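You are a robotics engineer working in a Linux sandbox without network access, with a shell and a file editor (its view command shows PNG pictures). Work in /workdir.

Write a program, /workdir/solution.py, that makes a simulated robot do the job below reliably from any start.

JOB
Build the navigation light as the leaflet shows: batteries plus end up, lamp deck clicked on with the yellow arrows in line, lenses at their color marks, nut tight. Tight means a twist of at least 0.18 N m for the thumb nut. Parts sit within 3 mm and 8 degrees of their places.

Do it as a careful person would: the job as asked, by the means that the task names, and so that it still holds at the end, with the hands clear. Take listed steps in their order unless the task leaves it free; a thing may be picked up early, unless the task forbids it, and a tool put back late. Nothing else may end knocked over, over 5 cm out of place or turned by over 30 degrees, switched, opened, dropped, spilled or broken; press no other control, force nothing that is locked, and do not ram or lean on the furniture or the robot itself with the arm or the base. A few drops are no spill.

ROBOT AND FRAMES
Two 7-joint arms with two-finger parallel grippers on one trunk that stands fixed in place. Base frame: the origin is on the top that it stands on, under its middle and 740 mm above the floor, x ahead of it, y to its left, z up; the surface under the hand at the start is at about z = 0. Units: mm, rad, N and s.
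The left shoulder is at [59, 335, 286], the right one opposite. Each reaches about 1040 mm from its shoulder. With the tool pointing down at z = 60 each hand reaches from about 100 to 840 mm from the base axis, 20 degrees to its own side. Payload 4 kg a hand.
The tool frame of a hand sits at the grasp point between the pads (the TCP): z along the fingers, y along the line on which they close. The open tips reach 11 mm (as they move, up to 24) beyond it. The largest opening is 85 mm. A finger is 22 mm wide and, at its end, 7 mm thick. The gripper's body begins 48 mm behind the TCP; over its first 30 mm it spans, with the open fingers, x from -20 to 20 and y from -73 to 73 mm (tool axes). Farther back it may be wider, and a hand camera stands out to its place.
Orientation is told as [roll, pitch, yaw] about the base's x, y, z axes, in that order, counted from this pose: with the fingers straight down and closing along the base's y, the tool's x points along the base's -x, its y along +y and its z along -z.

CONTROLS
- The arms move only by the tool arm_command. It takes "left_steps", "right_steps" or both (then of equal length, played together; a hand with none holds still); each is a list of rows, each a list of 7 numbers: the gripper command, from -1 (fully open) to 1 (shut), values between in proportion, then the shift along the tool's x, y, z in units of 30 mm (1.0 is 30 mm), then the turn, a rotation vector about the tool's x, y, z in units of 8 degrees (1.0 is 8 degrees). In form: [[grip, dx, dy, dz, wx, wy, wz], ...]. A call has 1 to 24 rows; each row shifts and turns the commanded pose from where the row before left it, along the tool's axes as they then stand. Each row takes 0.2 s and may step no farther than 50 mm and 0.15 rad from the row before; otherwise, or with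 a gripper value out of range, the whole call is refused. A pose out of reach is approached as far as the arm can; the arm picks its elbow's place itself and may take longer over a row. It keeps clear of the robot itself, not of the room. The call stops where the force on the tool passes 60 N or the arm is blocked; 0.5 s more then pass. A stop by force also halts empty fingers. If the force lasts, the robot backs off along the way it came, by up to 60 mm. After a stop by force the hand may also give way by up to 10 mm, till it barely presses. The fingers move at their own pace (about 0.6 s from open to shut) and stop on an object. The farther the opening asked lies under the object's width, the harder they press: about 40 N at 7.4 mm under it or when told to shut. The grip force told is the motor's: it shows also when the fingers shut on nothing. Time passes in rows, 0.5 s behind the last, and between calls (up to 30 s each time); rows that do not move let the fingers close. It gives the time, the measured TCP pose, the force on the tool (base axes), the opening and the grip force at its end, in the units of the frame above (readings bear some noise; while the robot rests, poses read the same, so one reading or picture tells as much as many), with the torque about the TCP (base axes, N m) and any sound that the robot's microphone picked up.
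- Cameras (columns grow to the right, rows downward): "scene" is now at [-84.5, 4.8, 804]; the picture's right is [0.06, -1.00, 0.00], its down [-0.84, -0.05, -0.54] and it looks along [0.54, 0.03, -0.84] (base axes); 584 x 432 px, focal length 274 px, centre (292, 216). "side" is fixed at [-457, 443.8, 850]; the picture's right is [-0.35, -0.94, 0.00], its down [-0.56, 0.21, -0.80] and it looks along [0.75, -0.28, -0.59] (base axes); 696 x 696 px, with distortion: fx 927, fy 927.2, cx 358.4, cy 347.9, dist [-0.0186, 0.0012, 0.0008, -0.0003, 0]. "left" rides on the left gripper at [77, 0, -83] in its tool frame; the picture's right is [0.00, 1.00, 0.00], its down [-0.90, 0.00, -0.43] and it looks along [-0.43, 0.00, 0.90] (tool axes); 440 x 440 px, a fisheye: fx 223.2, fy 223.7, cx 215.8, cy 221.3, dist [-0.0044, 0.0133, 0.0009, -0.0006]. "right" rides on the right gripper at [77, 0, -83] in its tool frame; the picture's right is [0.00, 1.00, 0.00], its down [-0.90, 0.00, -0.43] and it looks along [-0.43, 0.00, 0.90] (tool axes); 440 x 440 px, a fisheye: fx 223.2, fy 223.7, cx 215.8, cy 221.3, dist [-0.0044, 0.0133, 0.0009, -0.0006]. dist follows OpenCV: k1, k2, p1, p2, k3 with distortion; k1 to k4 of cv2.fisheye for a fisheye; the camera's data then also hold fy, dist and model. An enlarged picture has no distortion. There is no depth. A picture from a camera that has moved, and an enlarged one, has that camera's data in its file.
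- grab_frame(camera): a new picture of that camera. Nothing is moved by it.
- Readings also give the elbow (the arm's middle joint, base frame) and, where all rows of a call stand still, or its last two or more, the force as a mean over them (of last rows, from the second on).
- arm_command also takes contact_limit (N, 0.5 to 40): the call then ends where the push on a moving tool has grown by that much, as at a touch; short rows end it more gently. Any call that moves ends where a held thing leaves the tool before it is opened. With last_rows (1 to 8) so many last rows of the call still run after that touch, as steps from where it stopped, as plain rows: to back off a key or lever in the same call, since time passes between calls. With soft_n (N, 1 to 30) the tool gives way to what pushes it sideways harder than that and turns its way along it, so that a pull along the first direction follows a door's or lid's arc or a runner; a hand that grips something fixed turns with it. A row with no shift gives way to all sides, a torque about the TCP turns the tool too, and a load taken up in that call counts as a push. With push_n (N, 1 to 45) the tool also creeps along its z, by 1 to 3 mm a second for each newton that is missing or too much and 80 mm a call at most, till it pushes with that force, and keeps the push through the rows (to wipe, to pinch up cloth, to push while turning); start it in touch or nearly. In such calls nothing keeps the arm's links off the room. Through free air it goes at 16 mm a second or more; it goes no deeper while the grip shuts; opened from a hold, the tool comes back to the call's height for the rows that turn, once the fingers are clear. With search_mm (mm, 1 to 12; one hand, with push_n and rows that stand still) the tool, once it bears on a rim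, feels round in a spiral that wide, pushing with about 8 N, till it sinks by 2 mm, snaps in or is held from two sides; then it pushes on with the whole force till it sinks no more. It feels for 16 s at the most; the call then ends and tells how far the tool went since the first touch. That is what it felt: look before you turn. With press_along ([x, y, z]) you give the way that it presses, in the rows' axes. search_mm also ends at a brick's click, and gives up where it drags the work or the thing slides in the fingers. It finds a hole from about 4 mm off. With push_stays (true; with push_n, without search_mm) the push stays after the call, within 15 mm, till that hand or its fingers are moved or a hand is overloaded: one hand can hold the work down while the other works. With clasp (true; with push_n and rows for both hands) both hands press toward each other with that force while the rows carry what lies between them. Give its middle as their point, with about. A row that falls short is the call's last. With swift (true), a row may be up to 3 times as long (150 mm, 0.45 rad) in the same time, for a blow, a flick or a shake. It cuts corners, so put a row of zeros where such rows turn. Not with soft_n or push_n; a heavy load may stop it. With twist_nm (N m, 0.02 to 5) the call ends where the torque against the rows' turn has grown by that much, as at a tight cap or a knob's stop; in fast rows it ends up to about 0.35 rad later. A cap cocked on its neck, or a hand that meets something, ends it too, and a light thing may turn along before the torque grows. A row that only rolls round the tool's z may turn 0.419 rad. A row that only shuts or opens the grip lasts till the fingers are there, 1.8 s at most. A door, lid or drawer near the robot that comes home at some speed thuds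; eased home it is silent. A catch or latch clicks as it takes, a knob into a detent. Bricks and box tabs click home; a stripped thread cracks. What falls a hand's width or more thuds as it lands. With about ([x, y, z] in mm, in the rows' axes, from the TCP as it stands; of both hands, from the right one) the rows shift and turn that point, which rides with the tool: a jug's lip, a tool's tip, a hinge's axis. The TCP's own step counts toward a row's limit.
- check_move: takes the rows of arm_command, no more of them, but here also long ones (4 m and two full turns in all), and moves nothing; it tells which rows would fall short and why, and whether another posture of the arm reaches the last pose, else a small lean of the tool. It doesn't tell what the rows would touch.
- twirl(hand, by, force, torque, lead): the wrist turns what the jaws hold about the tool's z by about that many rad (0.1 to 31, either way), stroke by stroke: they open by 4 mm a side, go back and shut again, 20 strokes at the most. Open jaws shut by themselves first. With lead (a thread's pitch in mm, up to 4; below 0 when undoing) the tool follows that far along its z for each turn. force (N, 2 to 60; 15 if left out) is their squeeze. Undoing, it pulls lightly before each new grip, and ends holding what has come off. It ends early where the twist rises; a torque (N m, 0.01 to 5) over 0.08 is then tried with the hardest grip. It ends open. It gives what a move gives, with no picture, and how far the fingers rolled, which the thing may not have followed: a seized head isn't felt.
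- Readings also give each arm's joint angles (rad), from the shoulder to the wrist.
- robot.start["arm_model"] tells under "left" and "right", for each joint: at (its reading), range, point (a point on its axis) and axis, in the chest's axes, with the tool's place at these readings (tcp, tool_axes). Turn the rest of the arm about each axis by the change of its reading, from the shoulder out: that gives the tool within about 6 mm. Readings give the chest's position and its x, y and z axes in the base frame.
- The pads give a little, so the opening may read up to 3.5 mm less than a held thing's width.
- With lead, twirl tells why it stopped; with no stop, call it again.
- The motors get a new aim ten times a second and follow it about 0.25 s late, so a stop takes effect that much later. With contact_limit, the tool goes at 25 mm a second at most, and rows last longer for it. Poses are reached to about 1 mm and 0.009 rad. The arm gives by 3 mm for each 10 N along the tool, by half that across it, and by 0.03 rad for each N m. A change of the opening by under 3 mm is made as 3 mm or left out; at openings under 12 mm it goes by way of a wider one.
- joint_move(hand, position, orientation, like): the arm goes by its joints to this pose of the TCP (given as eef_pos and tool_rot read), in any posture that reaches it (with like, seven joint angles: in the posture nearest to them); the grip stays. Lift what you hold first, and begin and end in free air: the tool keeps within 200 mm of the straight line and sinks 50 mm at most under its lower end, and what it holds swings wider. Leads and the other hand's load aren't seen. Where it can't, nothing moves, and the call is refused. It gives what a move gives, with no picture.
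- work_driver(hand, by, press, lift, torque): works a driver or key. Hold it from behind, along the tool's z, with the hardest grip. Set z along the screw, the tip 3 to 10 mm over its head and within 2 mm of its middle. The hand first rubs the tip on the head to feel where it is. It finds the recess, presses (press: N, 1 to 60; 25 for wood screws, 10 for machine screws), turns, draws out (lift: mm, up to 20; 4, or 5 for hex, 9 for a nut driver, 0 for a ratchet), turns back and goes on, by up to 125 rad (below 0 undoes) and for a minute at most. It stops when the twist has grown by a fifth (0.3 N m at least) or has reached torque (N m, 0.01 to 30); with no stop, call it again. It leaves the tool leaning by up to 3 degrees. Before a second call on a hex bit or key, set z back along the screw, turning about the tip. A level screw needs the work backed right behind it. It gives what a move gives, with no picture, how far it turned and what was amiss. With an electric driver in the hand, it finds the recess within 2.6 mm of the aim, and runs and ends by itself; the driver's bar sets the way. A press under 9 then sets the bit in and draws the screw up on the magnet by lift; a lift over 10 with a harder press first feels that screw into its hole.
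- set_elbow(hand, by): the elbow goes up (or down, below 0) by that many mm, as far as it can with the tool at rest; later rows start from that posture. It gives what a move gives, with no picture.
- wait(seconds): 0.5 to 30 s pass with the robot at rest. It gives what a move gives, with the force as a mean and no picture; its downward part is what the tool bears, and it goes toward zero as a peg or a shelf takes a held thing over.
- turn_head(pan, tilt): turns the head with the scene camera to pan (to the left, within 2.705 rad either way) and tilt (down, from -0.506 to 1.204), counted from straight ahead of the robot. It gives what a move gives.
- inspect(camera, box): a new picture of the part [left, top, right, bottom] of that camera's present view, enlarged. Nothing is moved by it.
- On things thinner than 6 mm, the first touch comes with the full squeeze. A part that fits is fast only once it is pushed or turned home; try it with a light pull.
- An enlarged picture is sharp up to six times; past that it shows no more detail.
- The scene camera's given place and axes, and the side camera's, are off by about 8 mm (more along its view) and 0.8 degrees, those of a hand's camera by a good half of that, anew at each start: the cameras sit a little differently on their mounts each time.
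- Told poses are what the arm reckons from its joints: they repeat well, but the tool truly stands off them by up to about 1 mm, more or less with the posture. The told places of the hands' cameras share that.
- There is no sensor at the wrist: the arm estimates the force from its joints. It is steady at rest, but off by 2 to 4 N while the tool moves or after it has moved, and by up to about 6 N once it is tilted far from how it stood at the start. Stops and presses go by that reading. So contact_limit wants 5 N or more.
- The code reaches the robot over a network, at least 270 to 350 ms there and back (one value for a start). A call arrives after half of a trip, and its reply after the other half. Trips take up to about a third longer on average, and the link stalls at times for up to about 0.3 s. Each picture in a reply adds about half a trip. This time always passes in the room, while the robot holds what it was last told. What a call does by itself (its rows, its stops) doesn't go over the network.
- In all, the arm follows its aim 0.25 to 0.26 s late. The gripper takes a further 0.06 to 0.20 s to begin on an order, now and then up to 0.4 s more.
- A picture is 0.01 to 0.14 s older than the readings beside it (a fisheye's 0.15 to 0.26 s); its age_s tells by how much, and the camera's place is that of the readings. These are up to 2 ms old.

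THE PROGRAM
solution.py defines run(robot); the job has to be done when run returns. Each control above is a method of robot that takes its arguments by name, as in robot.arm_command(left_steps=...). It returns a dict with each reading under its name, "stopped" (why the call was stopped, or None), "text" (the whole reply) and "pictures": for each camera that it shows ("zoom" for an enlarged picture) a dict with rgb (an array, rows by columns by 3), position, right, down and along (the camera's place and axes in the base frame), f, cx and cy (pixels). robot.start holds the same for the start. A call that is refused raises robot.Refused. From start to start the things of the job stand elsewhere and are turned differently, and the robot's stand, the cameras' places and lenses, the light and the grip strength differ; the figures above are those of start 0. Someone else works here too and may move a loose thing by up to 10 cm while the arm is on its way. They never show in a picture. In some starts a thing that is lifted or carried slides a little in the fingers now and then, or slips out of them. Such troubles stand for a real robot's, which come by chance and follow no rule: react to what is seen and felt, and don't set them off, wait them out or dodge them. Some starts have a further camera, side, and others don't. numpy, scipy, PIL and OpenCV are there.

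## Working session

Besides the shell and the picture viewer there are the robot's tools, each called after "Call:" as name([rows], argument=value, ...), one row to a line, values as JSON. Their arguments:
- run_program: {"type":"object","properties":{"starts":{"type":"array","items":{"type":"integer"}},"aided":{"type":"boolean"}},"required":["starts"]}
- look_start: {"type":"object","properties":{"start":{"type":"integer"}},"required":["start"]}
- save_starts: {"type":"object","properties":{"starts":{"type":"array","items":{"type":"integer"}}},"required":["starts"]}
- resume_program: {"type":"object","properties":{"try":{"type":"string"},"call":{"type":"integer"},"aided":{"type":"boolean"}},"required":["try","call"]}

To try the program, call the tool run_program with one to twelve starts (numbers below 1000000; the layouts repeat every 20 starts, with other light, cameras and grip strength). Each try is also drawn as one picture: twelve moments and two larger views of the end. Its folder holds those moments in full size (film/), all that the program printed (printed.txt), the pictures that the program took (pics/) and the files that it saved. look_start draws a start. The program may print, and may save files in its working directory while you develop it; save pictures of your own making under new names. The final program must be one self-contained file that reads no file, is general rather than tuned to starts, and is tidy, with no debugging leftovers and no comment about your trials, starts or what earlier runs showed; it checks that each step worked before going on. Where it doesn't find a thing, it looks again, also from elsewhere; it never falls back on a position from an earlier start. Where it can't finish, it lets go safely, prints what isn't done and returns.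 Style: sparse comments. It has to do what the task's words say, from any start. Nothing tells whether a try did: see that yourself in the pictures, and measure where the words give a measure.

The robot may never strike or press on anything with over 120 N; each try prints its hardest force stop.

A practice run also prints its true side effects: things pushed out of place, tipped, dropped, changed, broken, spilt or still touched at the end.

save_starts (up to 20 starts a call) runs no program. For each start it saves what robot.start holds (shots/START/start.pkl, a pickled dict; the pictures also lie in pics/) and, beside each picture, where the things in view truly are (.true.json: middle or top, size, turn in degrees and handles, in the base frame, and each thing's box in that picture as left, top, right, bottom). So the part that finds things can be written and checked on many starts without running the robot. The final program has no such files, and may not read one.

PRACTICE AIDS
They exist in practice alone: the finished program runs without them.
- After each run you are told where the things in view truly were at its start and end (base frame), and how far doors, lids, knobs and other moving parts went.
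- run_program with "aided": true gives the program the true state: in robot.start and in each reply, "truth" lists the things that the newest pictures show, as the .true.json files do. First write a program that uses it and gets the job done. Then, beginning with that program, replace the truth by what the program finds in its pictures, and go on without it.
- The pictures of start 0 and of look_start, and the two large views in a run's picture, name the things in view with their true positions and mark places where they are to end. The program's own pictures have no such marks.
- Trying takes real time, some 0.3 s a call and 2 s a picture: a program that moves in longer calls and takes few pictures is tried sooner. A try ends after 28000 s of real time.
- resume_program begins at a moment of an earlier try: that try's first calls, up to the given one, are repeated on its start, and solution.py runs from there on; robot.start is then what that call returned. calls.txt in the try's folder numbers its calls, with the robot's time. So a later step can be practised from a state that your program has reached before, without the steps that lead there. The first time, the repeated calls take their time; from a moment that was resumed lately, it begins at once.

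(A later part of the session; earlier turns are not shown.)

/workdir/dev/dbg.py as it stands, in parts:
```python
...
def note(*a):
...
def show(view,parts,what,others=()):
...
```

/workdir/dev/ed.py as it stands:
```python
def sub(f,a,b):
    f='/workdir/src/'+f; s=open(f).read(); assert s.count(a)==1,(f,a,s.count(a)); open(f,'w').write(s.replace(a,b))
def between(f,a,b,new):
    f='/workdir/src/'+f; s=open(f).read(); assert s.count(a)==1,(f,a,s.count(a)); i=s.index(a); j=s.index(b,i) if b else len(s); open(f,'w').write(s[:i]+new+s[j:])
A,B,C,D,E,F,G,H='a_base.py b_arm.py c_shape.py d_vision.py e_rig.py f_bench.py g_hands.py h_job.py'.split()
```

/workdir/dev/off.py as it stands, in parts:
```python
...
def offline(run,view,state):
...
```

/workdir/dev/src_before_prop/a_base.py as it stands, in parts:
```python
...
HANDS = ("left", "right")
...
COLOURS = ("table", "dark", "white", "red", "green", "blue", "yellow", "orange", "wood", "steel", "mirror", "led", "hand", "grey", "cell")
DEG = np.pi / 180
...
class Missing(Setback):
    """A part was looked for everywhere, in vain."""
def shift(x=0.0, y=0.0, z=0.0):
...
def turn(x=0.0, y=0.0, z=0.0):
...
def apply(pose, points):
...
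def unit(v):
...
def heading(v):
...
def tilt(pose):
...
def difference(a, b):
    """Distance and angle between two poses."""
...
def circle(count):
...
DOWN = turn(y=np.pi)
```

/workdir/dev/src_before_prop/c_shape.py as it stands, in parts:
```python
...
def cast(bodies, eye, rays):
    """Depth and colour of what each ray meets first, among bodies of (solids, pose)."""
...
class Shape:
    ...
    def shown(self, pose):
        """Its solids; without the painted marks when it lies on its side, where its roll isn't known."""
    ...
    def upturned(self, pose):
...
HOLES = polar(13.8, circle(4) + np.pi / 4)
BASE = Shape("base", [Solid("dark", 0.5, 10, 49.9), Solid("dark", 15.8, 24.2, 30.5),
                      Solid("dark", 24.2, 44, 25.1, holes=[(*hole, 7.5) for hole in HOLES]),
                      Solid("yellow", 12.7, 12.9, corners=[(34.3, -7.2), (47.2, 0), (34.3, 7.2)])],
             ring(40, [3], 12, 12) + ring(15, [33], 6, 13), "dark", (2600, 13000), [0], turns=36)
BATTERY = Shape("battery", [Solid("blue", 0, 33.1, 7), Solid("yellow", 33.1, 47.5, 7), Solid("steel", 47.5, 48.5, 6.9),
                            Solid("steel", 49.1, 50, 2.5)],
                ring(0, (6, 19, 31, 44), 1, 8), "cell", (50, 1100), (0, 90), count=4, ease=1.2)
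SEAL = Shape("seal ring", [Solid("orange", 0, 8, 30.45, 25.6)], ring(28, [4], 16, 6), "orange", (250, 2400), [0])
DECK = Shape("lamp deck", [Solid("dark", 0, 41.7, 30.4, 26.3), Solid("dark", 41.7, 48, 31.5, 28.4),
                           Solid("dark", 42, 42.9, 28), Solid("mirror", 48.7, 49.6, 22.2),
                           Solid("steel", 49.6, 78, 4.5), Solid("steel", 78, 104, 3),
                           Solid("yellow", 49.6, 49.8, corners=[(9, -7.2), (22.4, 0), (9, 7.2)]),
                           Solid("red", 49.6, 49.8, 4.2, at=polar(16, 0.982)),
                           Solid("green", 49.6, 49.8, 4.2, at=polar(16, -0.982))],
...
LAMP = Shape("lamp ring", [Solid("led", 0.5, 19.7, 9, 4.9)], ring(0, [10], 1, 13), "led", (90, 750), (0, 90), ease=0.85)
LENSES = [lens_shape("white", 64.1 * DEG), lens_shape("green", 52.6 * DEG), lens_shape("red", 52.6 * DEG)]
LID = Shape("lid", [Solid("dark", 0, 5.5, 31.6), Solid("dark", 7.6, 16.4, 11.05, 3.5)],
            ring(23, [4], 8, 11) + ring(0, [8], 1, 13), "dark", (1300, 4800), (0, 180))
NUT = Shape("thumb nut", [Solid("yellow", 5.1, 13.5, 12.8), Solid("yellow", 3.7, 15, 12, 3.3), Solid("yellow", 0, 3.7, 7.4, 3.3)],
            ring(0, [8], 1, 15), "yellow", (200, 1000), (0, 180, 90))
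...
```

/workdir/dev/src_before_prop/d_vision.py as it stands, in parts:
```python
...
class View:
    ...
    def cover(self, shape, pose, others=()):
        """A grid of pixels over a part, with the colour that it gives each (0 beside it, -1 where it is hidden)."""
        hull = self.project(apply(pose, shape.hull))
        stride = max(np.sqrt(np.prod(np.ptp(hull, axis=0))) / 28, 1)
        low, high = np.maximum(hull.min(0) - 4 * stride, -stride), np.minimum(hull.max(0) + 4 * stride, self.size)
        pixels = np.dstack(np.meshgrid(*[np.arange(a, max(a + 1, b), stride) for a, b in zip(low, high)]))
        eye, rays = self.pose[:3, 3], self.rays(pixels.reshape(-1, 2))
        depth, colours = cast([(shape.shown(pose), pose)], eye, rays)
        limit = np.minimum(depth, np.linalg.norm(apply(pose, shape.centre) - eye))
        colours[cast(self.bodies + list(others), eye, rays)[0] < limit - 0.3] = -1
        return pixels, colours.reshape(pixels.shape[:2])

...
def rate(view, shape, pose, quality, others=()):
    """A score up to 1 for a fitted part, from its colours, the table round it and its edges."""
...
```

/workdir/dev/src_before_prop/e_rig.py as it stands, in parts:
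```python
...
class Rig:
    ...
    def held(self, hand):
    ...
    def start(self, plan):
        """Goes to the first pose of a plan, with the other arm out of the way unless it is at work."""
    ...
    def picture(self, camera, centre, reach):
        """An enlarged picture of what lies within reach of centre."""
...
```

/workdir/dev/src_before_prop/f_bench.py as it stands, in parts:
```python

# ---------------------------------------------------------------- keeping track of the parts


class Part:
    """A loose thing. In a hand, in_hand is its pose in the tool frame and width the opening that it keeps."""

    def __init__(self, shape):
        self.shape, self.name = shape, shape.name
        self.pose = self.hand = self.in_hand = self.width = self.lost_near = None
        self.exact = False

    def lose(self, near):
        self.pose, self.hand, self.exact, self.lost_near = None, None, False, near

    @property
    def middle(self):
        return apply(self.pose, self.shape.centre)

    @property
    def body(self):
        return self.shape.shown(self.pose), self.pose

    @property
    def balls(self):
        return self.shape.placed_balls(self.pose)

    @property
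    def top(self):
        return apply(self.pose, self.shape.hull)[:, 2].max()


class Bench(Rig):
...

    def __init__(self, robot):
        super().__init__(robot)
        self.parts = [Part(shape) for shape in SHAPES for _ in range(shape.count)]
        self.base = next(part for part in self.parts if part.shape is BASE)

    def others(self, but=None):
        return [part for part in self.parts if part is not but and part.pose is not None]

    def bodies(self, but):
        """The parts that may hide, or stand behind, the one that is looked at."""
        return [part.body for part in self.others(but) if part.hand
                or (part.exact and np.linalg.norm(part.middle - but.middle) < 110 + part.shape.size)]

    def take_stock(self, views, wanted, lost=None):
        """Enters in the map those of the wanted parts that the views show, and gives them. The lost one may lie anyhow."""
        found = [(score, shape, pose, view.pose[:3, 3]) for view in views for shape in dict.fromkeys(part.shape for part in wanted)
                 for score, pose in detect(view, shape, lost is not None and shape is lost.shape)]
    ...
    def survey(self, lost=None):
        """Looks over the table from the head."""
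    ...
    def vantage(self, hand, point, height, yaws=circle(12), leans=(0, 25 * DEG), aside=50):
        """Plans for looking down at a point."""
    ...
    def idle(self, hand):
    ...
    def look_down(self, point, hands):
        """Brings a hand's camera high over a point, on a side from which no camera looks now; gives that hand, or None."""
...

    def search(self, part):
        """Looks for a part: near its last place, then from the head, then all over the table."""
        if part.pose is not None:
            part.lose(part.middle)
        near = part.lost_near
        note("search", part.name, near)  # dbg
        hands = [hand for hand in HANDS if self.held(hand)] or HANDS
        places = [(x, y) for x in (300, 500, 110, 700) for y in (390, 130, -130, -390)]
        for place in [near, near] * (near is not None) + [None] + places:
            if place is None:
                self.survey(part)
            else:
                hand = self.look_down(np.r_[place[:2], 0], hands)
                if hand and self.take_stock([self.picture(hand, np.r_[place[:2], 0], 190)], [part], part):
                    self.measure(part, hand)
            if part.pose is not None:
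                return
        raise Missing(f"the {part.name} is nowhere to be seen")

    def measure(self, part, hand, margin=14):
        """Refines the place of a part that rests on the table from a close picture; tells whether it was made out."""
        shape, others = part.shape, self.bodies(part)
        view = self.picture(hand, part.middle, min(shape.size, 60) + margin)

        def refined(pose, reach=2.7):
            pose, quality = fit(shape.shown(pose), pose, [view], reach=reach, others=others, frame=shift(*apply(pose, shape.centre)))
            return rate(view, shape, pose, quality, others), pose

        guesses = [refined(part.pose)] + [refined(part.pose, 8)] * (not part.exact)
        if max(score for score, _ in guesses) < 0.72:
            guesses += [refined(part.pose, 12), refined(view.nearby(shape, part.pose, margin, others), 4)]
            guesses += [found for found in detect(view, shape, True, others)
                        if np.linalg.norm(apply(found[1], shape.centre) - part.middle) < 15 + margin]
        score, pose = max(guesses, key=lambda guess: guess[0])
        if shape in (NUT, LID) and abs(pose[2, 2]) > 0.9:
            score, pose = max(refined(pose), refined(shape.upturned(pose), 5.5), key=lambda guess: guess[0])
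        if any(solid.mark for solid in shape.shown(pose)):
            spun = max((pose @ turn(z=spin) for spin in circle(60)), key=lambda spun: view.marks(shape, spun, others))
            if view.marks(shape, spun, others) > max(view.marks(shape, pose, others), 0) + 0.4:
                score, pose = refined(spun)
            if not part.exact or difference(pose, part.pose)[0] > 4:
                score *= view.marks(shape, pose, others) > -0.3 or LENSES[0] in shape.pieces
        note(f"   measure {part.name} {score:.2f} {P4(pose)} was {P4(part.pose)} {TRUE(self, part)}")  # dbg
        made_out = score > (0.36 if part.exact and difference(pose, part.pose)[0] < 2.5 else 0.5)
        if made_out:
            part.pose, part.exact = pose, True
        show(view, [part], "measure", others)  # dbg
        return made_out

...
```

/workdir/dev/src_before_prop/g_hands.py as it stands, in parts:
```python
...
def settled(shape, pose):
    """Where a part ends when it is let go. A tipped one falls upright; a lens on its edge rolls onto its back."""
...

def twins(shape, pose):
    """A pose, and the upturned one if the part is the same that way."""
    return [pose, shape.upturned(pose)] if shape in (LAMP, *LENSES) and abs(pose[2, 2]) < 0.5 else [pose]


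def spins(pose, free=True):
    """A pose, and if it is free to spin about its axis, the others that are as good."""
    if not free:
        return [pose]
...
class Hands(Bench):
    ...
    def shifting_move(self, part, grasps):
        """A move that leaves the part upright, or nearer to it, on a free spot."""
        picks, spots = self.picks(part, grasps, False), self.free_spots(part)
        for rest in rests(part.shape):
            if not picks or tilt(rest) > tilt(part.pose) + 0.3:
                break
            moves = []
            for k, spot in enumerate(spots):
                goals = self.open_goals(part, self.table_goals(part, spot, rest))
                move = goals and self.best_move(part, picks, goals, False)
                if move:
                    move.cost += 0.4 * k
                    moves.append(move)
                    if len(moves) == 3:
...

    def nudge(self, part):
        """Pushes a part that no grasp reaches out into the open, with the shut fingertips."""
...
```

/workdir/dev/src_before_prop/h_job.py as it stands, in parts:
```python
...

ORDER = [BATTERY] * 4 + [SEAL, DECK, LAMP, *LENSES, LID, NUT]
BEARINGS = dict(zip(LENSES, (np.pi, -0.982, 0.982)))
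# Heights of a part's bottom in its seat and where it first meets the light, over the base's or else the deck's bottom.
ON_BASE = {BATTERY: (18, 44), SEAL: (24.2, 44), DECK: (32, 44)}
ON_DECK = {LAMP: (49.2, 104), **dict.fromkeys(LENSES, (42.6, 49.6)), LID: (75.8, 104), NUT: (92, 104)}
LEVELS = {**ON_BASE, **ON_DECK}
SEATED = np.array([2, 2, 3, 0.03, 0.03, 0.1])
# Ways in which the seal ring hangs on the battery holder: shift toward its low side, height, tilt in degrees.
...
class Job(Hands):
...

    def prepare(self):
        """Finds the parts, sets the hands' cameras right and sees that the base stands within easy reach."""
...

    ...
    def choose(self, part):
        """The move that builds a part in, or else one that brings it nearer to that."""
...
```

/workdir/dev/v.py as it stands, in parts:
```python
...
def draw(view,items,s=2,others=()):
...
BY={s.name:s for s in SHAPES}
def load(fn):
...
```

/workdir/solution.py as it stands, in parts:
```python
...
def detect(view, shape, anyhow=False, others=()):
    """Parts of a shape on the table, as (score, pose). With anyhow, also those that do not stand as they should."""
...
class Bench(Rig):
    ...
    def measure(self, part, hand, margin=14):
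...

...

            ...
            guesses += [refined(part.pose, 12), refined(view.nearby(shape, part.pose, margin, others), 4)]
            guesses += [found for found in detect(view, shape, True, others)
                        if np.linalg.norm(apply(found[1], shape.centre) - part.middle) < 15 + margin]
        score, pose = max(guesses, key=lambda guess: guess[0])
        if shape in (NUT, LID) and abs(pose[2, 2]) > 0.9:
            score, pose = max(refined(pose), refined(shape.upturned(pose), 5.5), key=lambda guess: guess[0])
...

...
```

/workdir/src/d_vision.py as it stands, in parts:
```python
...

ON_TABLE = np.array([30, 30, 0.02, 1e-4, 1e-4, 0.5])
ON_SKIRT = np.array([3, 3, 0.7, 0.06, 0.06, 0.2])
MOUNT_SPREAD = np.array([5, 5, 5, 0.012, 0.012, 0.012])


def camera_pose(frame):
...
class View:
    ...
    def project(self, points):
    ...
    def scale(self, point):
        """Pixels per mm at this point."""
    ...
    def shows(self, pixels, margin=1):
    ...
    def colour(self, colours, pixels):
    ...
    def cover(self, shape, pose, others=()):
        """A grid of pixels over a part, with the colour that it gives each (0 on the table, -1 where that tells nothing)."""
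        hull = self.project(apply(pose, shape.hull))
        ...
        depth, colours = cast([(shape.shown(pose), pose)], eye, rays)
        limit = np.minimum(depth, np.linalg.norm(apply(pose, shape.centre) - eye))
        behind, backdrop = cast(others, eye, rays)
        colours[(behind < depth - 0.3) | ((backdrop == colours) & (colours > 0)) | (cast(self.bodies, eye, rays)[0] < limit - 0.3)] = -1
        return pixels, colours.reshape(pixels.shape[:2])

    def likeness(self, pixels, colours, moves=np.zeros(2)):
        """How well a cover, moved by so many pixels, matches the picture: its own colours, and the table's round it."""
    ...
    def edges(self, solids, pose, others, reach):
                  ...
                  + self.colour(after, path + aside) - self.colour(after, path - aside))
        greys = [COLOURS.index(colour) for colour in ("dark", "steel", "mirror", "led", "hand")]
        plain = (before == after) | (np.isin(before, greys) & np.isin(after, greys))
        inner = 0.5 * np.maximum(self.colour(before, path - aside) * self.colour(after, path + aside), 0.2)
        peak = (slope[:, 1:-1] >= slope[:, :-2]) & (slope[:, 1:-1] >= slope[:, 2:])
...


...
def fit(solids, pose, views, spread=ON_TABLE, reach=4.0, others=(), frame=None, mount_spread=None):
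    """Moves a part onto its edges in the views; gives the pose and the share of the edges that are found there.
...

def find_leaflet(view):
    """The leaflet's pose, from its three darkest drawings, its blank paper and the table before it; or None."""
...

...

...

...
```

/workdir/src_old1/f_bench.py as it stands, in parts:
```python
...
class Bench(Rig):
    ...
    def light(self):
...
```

View /workdir/m.png

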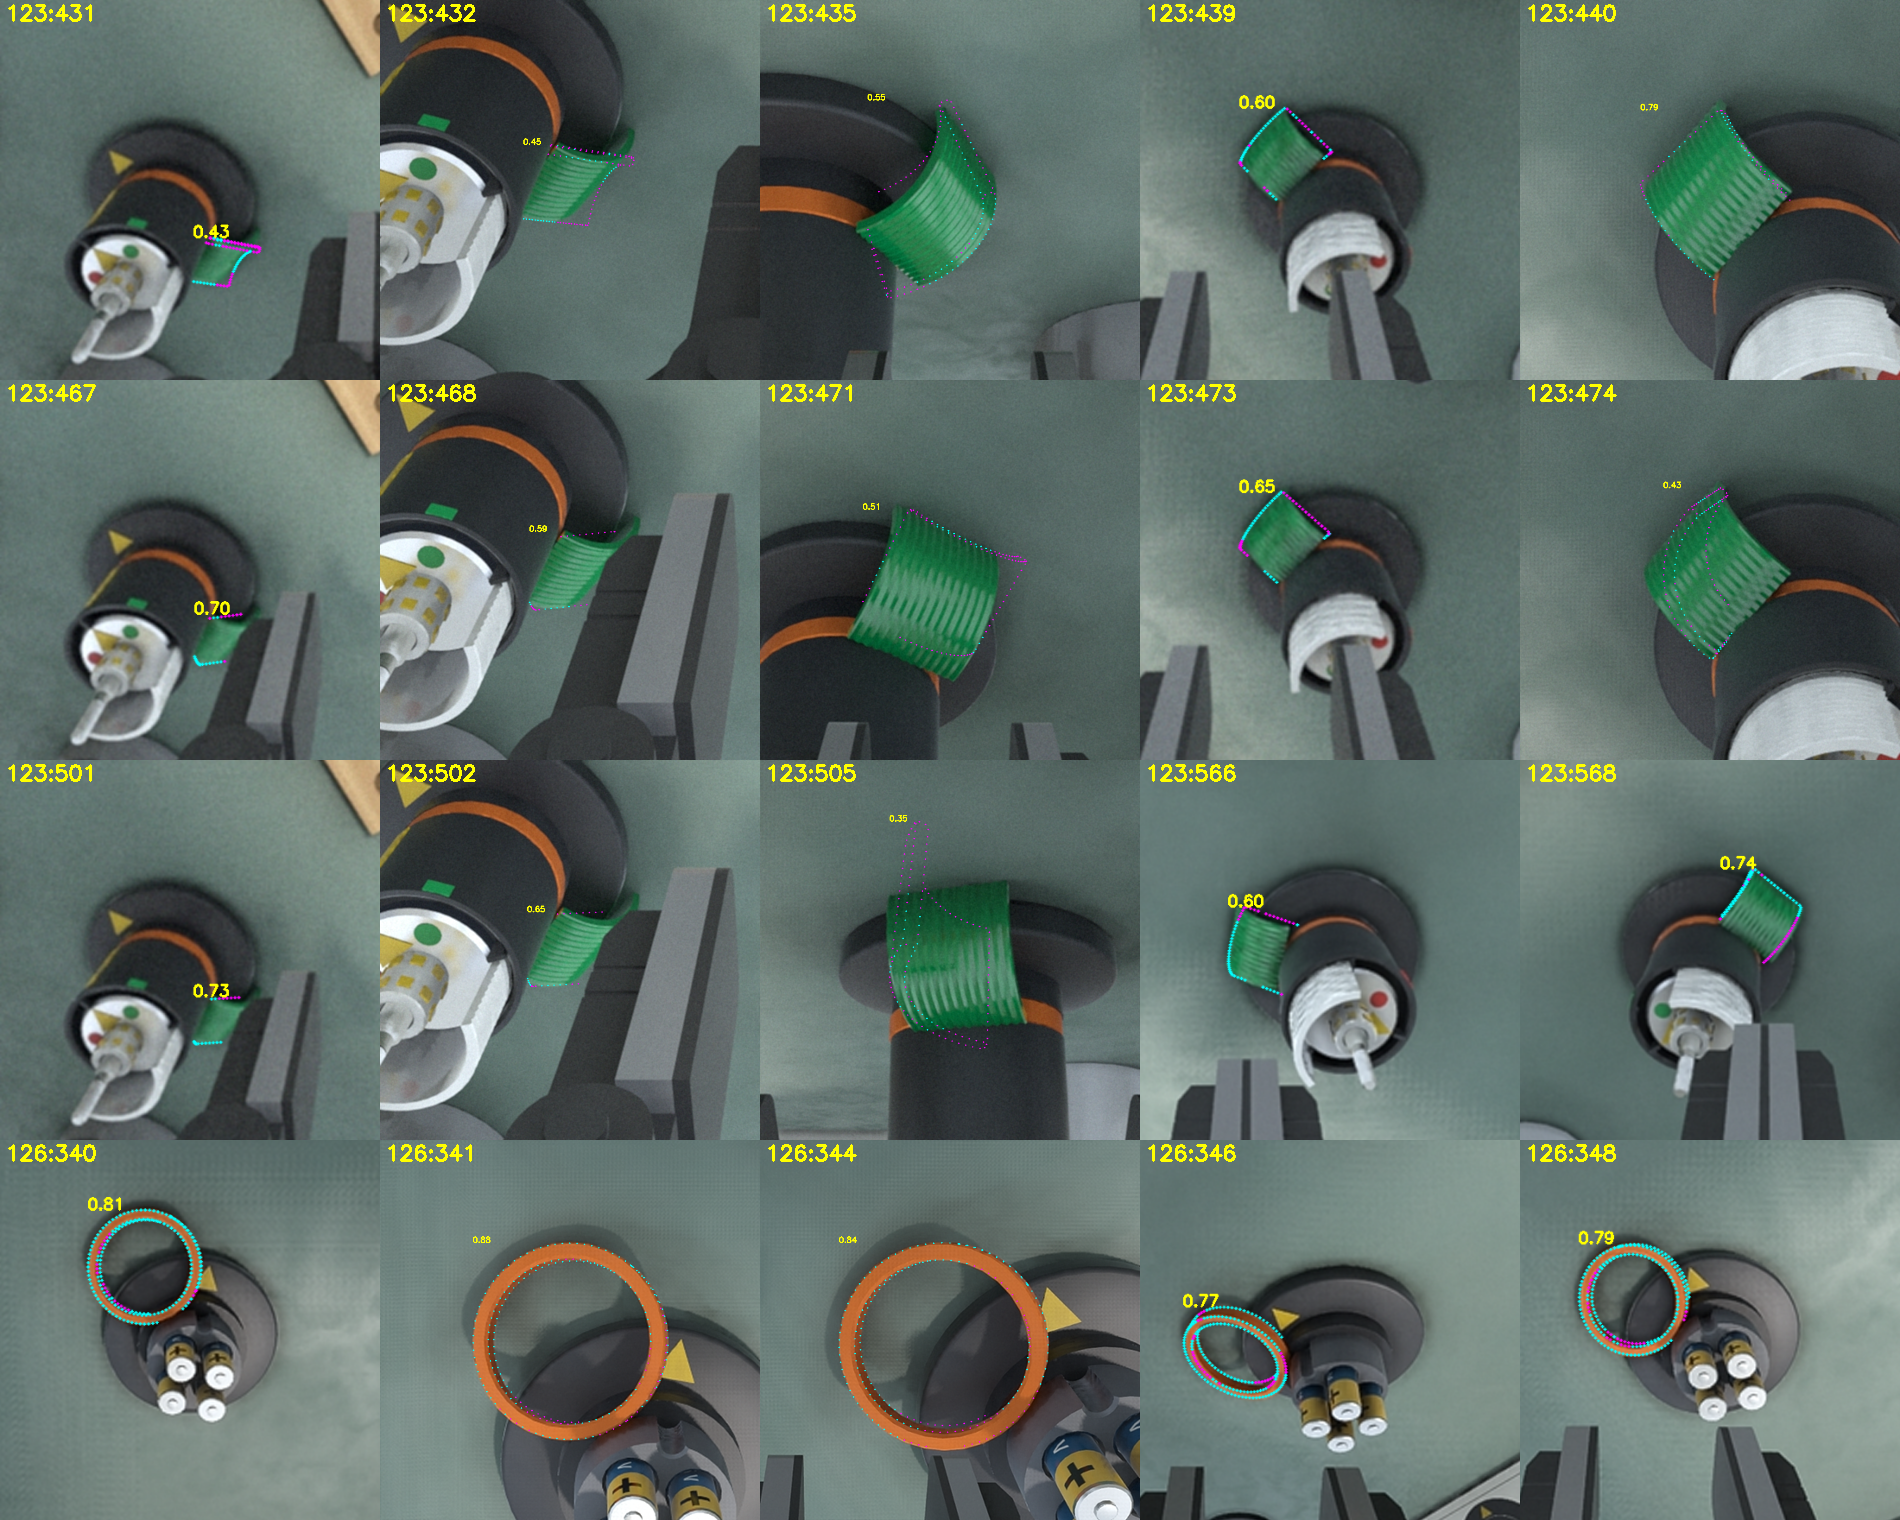

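```bash
cd /workdir; cp dev/src_before_prop/d_vision.py src/; cd dev; python - <<'X'
from ed import *
sub(D,'''ON_TABLE = np.array([30, 30, 0.02, 1e-4, 1e-4, 0.5])
''','''ON_TABLE = np.array([30, 30, 0.02, 1e-4, 1e-4, 0.5])
FREE = np.array([8, 8, 8, 0.3, 0.3, 0.3])
''')
sub(D,'''MOUNT_SPREAD = np.array([5, 5, 5, 0.012, 0.012, 0.012])
''','''MOUNT_SPREAD = np.array([5, 5, 5, 0.012, 0.012, 0.012])
GREYS = [COLOURS.index(colour) for colour in ("dark", "steel", "mirror", "led", "hand")]
''')
sub(D,'''        greys = [COLOURS.index(colour) for colour in ("dark", "steel", "mirror", "led", "hand")]
        plain = (before == after) | (np.isin(before, greys) & np.isin(after, greys))
''','''        plain = (before == after) | (np.isin(before, GREYS) & np.isin(after, GREYS))
''')
sub(D,'''        """A grid of pixels over a part, with the colour that it gives each (0 beside it, -1 where it is hidden)."""''',
'''        """A grid of pixels over a part, with the colour that it gives each (0 on the table, -1 where that tells nothing)."""''')
sub(D,'''        limit = np.minimum(depth, np.linalg.norm(apply(pose, shape.centre) - eye))
        colours[cast(self.bodies + list(others), eye, rays)[0] < limit - 0.3] = -1
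''','''        limit = np.minimum(depth, np.linalg.norm(apply(pose, shape.centre) - eye))
        behind, backdrop = cast(others, eye, rays)
        colours[(behind < depth - 0.3) | ((backdrop == colours) & (colours > 0)) | (cast(self.bodies, eye, rays)[0] < limit - 0.3)] = -1
''')
sub(D,'''def find_leaflet(view):''','''def locate(views, shape, point, others, guesses):
    """A part that lies anyhow on or against the others near a point, as (score, pose), from guesses and by its colour."""
    points = np.r_[point[:2], 0] + np.mgrid[-100:101:4, -100:101:4, 2:150:4].reshape(3, -1).T
    own, votes = [solid.colour for solid in shape.solids], np.zeros(len(points))
    for view in views:
        eye, pixels = view.pose[:3, 3], view.project(points)
        depth, backdrop = cast(view.bodies + others, eye, unit(points - eye))
        telling = backdrop == 0 if shape.key in ("dark", "led") else ~np.isin(backdrop, own + GREYS[1:] * (shape.key == "white"))
        telling &= view.shows(pixels) & (depth > np.linalg.norm(points - eye, axis=1))
        votes += telling * np.where(view.colour(COLOURS.index(shape.key), pixels) > 0.5, 1, -2)
    cloud, rated = points[votes >= 2], []
    if len(cloud) > 8:
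        middle = np.median(cloud, axis=0)
        middle = cloud[np.linalg.norm(cloud - middle, axis=1) < 1.6 * shape.size + 10].mean(0)
        shifts = np.mgrid[-2:3, -2:3, -2:3].reshape(3, -1).T * 0.17 * shape.size
        for spin in Rotation.random(300 if shape.turns > 1 else 90, random_state=0).as_rotvec():
            pose = shift(*middle) @ turn(*spin) @ shift(*-shape.centre)
            scores = 0
            for view in views:
                inside, halo = view.likeness(*view.cover(shape, pose, others), view.project(middle + shifts) - view.project(middle))
                scores = scores + inside * (0.3 + 0.7 * halo)
            rated.append((scores.max(), shift(*shifts[np.argmax(scores)]) @ pose))
    found = [(0, None)]
    for pose in guesses + [pose for _, pose in sorted(rated, key=lambda guess: -guess[0])[:8]]:
        for reach in (5.5, 2.7):
            pose, quality = fit(shape.shown(pose), pose, views, FREE, reach, others, shift(*apply(pose, shape.centre)))
        found.append((np.mean(sorted(rate(view, shape, pose, quality, others) for view in views)[-2:]), pose))
    return max(found, key=lambda guess: guess[0])


def find_leaflet(view):''')
X
cat > p2.py <<'X'
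from v import *
def P4(T): return '(%.1f %.1f %.1f|y%.1f t%.1f)'%(*T[:3,3],heading(T[:3,0])/DEG,tilt(T)/DEG)
ims=[]
for r,name,vs in (('123','green lens',(432,440,568)),('123','green lens',(468,566,568)),('123','green lens',(431,439,501)),('126','seal ring',(341,346,348))):
    V=[load(f'044_start{r}/v{n}_*.pkl') for n in vs]; v=V[0]
    base=v.poses['base']; sh=BY[name]; oth=[(v.light.solids,base)]; t=time.time()
    s,p=locate(V,sh,base[:3,3],oth,[])
    print(r,vs,round(float(s),2),apply(p,sh.centre).round(1),p[2,:3].round(2),'%.1fs'%(time.time()-t))
    for v in V:
        im=draw(v,[(sh.solids,p,'%.2f'%s)],2,oth); c=np.clip(v.project(base[:3,3])*2,220,660).astype(int)
        im=im[c[1]-220:c[1]+220,c[0]-220:c[0]+220] if v.scale(base[:3,3])<1.6 else im
        im=cv2.resize(im,(310,310),interpolation=cv2.INTER_AREA); ims.append(im)
cv2.imwrite('/workdir/m.png',np.vstack([np.hstack(ims[i:i+6]) for i in range(0,len(ims),6)]))
X
python p2.py
```

```text
123 (432, 440, 568) 0.87 [157.2  79.7  21.3] [0.59 0.8  0.01] 8.4s
123 (468, 566, 568) 0.9 [158.6  80.2  21.3] [ 0.56 -0.83 -0.07] 7.5s
123 (431, 439, 501) 0.82 [157.   79.1  21.2] [0.61 0.79 0.  ] 7.8s
126 (341, 346, 348) 0.96 [ 289.9 -142.9   16.8] [-0.04 -0.43  0.9 ] 3.2s
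```

View /workdir/m.png

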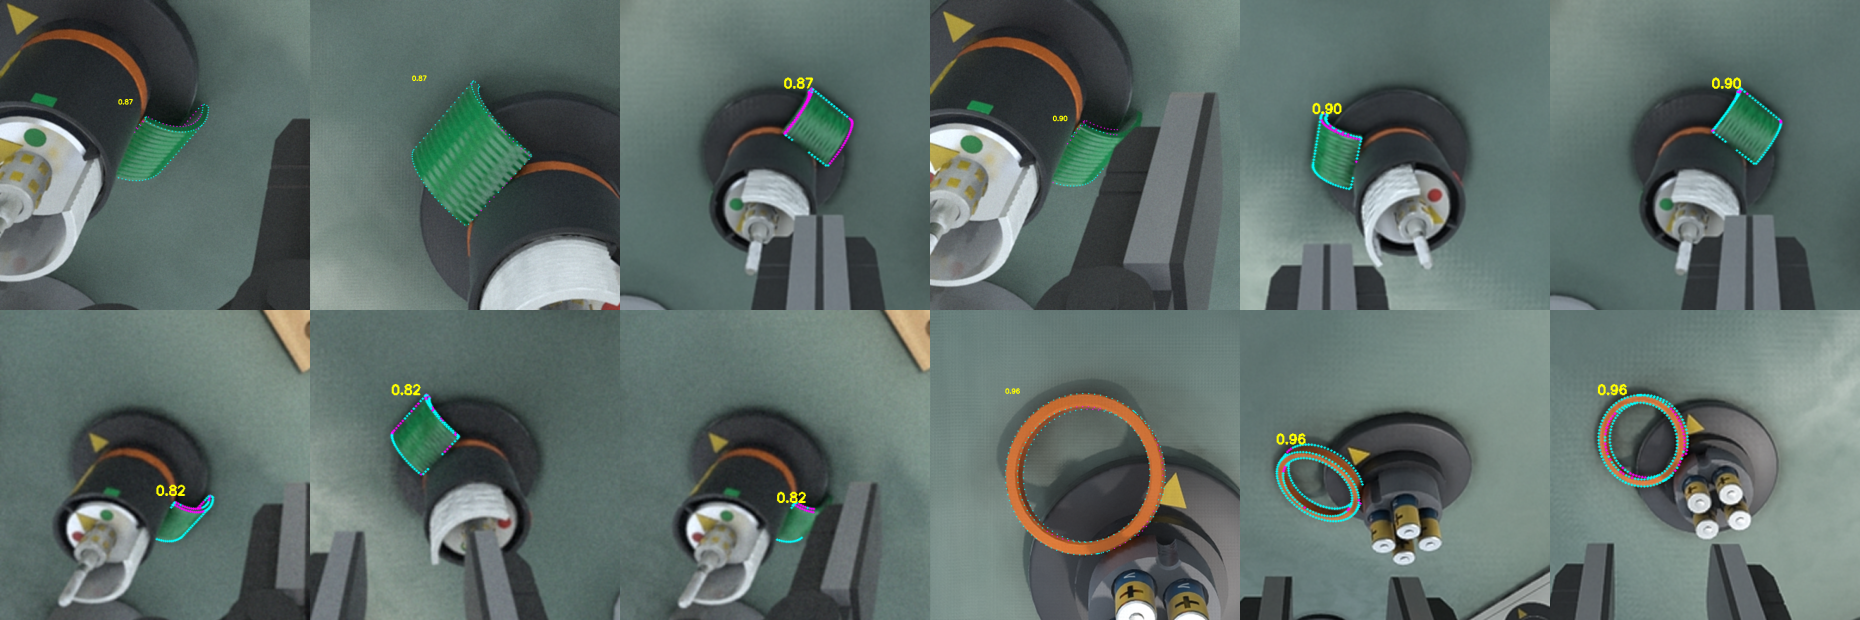

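```bash
cd /workdir/dev; python - <<'X'
from ed import *
# seats move to the bench
sub(H,'''ORDER = [BATTERY] * 4 + [SEAL, DECK, LAMP, *LENSES, LID, NUT]
BEARINGS = dict(zip(LENSES, (np.pi, -0.982, 0.982)))
# Heights of a part's bottom in its seat and where it first meets the light, over the base's or else the deck's bottom.
ON_BASE = {BATTERY: (18, 44), SEAL: (24.2, 44), DECK: (32, 44)}
ON_DECK = {LAMP: (49.2, 104), **dict.fromkeys(LENSES, (42.6, 49.6)), LID: (75.8, 104), NUT: (92, 104)}
LEVELS = {**ON_BASE, **ON_DECK}
''','''ORDER = [BATTERY] * 4 + [SEAL, DECK, LAMP, *LENSES, LID, NUT]
''')
between(H,'''    def __init__(self, robot):
        super().__init__(robot)
        self.built = []''','    def prepare(self):','''    """Builds the light."""

''')
sub(F,'''# ---------------------------------------------------------------- keeping track of the parts

''','''# ---------------------------------------------------------------- keeping track of the parts

BEARINGS = dict(zip(LENSES, (np.pi, -0.982, 0.982)))
# Heights of a part's bottom in its seat and where it first meets the light, over the base's or else the deck's bottom.
ON_BASE = {BATTERY: (18, 44), SEAL: (24.2, 44), DECK: (32, 44)}
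ON_DECK = {LAMP: (49.2, 104), **dict.fromkeys(LENSES, (42.6, 49.6)), LID: (75.8, 104), NUT: (92, 104)}
LEVELS = {**ON_BASE, **ON_DECK}
# So near to their seats these parts are fast on the light, and are not to be lifted again.
FAST = {DECK: 2.5, NUT: 6.5}

''')
sub(F,'''        self.base = next(part for part in self.parts if part.shape is BASE)
''','''        self.base = next(part for part in self.parts if part.shape is BASE)
        self.built = []

    def seats(self, shape):
        """Where a part may go, in the frame of the light's base."""
        if shape is BATTERY:
            taken = [seat[:2, 3] for _, seat in self.built]
            return [shift(*hole, ON_BASE[shape][0]) @ turn(z=heading(hole)) for hole in HOLES
                    if all(np.linalg.norm(hole - other) > 7 for other in taken)]
        if shape in ON_BASE:
            return [shift(z=ON_BASE[shape][0])]
        return [shift(z=ON_BASE[DECK][0] + ON_DECK[shape][0]) @ turn(z=BEARINGS.get(shape, 0))]
''')
between(F,'    def search(self, part):','    def measure(self, part, hand, margin=14):','''    def crowded(self, part, pose):
        """Whether a part at this pose is so near to another that it may be propped on it."""
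        balls = np.vstack([other.balls for other in self.others(part)] + [self.room.trunk])
        return (np.linalg.norm(apply(pose, part.shape.hull)[:, None] - balls[:, :3], axis=2) - balls[:, 3]).min() < 4

    def look_round(self, part, point):
        """Looks from three sides for a part that lies anyhow on or against others near a point."""
        shape, views = part.shape, []
        for yaw in circle(3):
            plans = [plan for hand in HANDS for plan in self.vantage(hand, (*point[:2], 0), 200, yaw + np.array([0, -0.4, 0.4]), aside=-45)]
            for plan in sorted(plans, key=lambda plan: plan.cost + self.idle(plan.hand))[:1]:
                self.start(plan)
                views.append(self.picture(plan.hand, (*point[:2], 50), 105))
                if np.linalg.norm((self.base.middle - point)[:2]) < 110:
                    self.measure(self.base, plan.hand)
        others = [other.body for other in self.others(part) if np.linalg.norm(other.middle - point) < 200]
        seats = [self.base.pose @ seat for seat in self.seats(shape)]
        score, pose = locate(views, shape, point, others, seats)
        note(f"   locate {part.name} {score:.2f} {P4(pose)} was {P4(part.pose)}")  # dbg
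        _p = Part(shape); _p.pose = pose; [show(view, [_p], "locate", others) for view in views]  # dbg
        if score < 0.55 or difference(pose, seats[0])[0] < FAST.get(shape, 0):
            return
        if part.pose is None or np.linalg.norm(apply(pose, shape.centre) - part.middle) > 2.5:
            part.pose, part.exact = max(twins(shape, pose), key=lambda twin: twin[2, 2]), True

    def search(self, part):
        """Looks for a part: near its last place, then from the head, then on the light, then all over the table."""
        if part.pose is not None:
            part.lose(part.middle)
        near = part.lost_near
        note("search", part.name, near)  # dbg
        hands = [hand for hand in HANDS if self.held(hand)] or HANDS
        places = [(x, y) for x in (300, 500, 110, 700) for y in (390, 130, -130, -390)]
        for place in [near, near] * (near is not None) + [None] + places:
            if place is None:
                self.survey(part)
            else:
                hand = self.look_down(np.r_[place[:2], 0], hands)
                if hand and self.take_stock([self.picture(hand, np.r_[place[:2], 0], 190)], [part], part):
                    self.measure(part, hand)
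            if near is not None and self.base in self.others(part):
                if part.pose is None and place is None:
                    self.look_round(part, self.base.middle)
                elif part.pose is not None and self.crowded(part, part.pose):
                    self.look_round(part, part.middle)
            if part.pose is not None:
                return
        raise Missing(f"the {part.name} is nowhere to be seen")

''')
sub(F,'''                        if np.linalg.norm(apply(found[1], shape.centre) - part.middle) < 15 + margin]
''','''                        if np.linalg.norm(apply(found[1], shape.centre) - part.middle) < 15 + margin
                        and not (part.exact and part is not self.base and self.crowded(part, part.pose))]
''')
sub(G,'''def twins(shape, pose):
    """A pose, and the upturned one if the part is the same that way."""
    return [pose, shape.upturned(pose)] if shape in (LAMP, *LENSES) and abs(pose[2, 2]) < 0.5 else [pose]


''','')
sub(F,'''

class Part:''','''

def twins(shape, pose):
    """A pose, and the upturned one if the part is the same that way and does not stand upright."""
    return [pose, shape.upturned(pose)] if shape in (SEAL, LAMP, *LENSES) and pose[2, 2] < 0.8 else [pose]


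class Part:''')
sub(G,'tilt(rest) > tilt(part.pose) + 0.3:','tilt(rest) > tilt(part.pose) + 0.7:')
X
sed -n 1,50p ../src/f_bench.py; sed -n 1,20p ../src/h_job.py
cat > p3.py <<'X'
from off import *
import v as VV
for r,name,vs,st in (('123','green lens',(432,440,568),None),('126','seal ring',(341,346,348),None)):
    run='044_start'+r; states=sorted(int(f[-7:-4]) for f in glob.glob(f'/workdir/runs/{run}/state_*.pkl'))
    job=offline(run,vs[0],states[-1]); V=[VV.load(f'{run}/v{n}_*.pkl') for n in vs]
    s,p=VV.locate(V,VV.BY[name],job.base.middle,[(V[0].light.solids,job.base.pose)],[])
    part=[q for q in job.parts if q.name==name][0]; part.pose=max(twins(part.shape,p),key=lambda t:t[2,2]); print(name,P4(part.pose),job.crowded(part,part.pose))
    for n in range(5):
        t=time.time(); m=job.choose(part)
        if m is None:
            job.start=lambda plan:print(f'nudge c{plan.cost:.1f}'); job.grip=job.approach=job.glide=lambda *a,**k:True
            job.nudge(part); print(part.lost_near); break
        print(f'{m.hand[0]} w{m.grasp.width:.0f} tool {P4(m.tool@DOWN)} up{m.goal[2,:3].round(1)} c{m.cost:.1f} {time.time()-t:.0f}s')
        if m.building: break
        part.pose=settled(part.shape,m.goal)
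X
python p3.py
```

```text
# ---------------------------------------------------------------- keeping track of the parts

BEARINGS = dict(zip(LENSES, (np.pi, -0.982, 0.982)))
# Heights of a part's bottom in its seat and where it first meets the light, over the base's or else the deck's bottom.
ON_BASE = {BATTERY: (18, 44), SEAL: (24.2, 44), DECK: (32, 44)}
ON_DECK = {LAMP: (49.2, 104), **dict.fromkeys(LENSES, (42.6, 49.6)), LID: (75.8, 104), NUT: (92, 104)}
LEVELS = {**ON_BASE, **ON_DECK}
# So near to their seats these parts are fast on the light, and are not to be lifted again.
FAST = {DECK: 2.5, NUT: 6.5}


def twins(shape, pose):
    """A pose, and the upturned one if the part is the same that way and does not stand upright."""
    return [pose, shape.upturned(pose)] if shape in (SEAL, LAMP, *LENSES) and pose[2, 2] < 0.8 else [pose]


class Part:
    """A loose thing. In a hand, in_hand is its pose in the tool frame and width the opening that it keeps."""

    def __init__(self, shape):
        self.shape, self.name = shape, shape.name
        self.pose = self.hand = self.in_hand = self.width = self.lost_near = None
        self.exact = False

    def lose(self, near):
        self.pose, self.hand, self.exact, self.lost_near = None, None, False, near

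    @property
    def middle(self):
        return apply(self.pose, self.shape.centre)

    @property
    def body(self):
        return self.shape.shown(self.pose), self.pose

    @property
    def balls(self):
        return self.shape.placed_balls(self.pose)

    @property
    def top(self):
        return apply(self.pose, self.shape.hull)[:, 2].max()


class Bench(Rig):
    """The robot with its map of the table."""

    def __init__(self, robot):


# ---------------------------------------------------------------- the job

ORDER = [BATTERY] * 4 + [SEAL, DECK, LAMP, *LENSES, LID, NUT]
SEATED = np.array([2, 2, 3, 0.03, 0.03, 0.1])
# Ways in which the seal ring hangs on the battery holder: shift toward its low side, height, tilt in degrees.
HANGS = ((0, 28, 8), (0, 35, 11), (0.4, 37.5, 15), (1.3, 36, 20), (2, 37, 25), (4.5, 42.5, 11), (4, 40, 19))
PITCH = 1.0
TWIST = 0.38


class Job(Hands):
    """Builds the light."""

    def prepare(self):
        """Finds the parts, sets the hands' cameras right and sees that the base stands within easy reach."""
        for hand in HANDS:
            self.glide(hand, shift(z=430 - self.pose(hand)[2, 3]) @ self.pose(hand), step=45)
        self.survey()
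green lens (167.8 102.1 8.4|y-69.1 t89.5) True
l w36 tool (161.9 67.5 37.8|y110.3 t31.6) up[1. 0. 0.] c3.2 5s
l w36 tool (270.5 -5.4 24.4|y-120.0 t45.0) up[-0.1  1.   0. ] c4.0 3s
r w44 tool (255.0 -35.5 26.0|y120.0 t45.0) up[0. 0. 1.] c3.6 0s
r w6 tool (259.1 -21.4 50.3|y-100.0 t0.0) up[ 0. -0.  1.] c1.4 0s
seal ring (291.5 -142.1 13.2|y-87.3 t25.3) True
l w7 tool (283.1 -173.5 30.8|y-1.8 t25.3) up[0. 0. 1.] c1.6 1s
l w7 tool (270.7 17.4 26.5|y130.0 t0.0) up[-0.  0.  1.] c0.4 0s
```

```bash
cd /workdir/dev; python - <<'X'
from ed import *
sub(F,'''            guesses += [found for found in detect(view, shape, True, others)
                        if np.linalg.norm(apply(found[1], shape.centre) - part.middle) < 15 + margin
                        and not (part.exact and part is not self.base and self.crowded(part, part.pose))]
''','''            if part is self.base or not (part.exact and self.crowded(part)):
                guesses += [found for found in detect(view, shape, True, others)
                            if np.linalg.norm(apply(found[1], shape.centre) - part.middle) < 15 + margin]
''')
sub(F,'''    def crowded(self, part, pose):
        """Whether a part at this pose is so near''','''    def crowded(self, part):
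        """Whether a part is so near''')
sub(F,'apply(pose, part.shape.hull)[:, None] - balls','apply(part.pose, part.shape.hull)[:, None] - balls')
sub(F,'self.crowded(part, part.pose):','self.crowded(part):')
sub(F,'''        others = [other.body for other in self.others(part) if np.linalg.norm(other.middle - point) < 200]
''','''        if len(views) < 2:
            return
        others = [other.body for other in self.others(part) if np.linalg.norm(other.middle - point) < 200]
''')
sub(F,'locate(views, shape, point, others, seats)','locate(views, shape, point, others, seats + [part.pose] * (part.pose is not None))')
X
cd ..; ./mk.py extra dev/x_drop.py; python -c "import ast;ast.parse(open('solution.py').read())"
```

```text
(no output)
```

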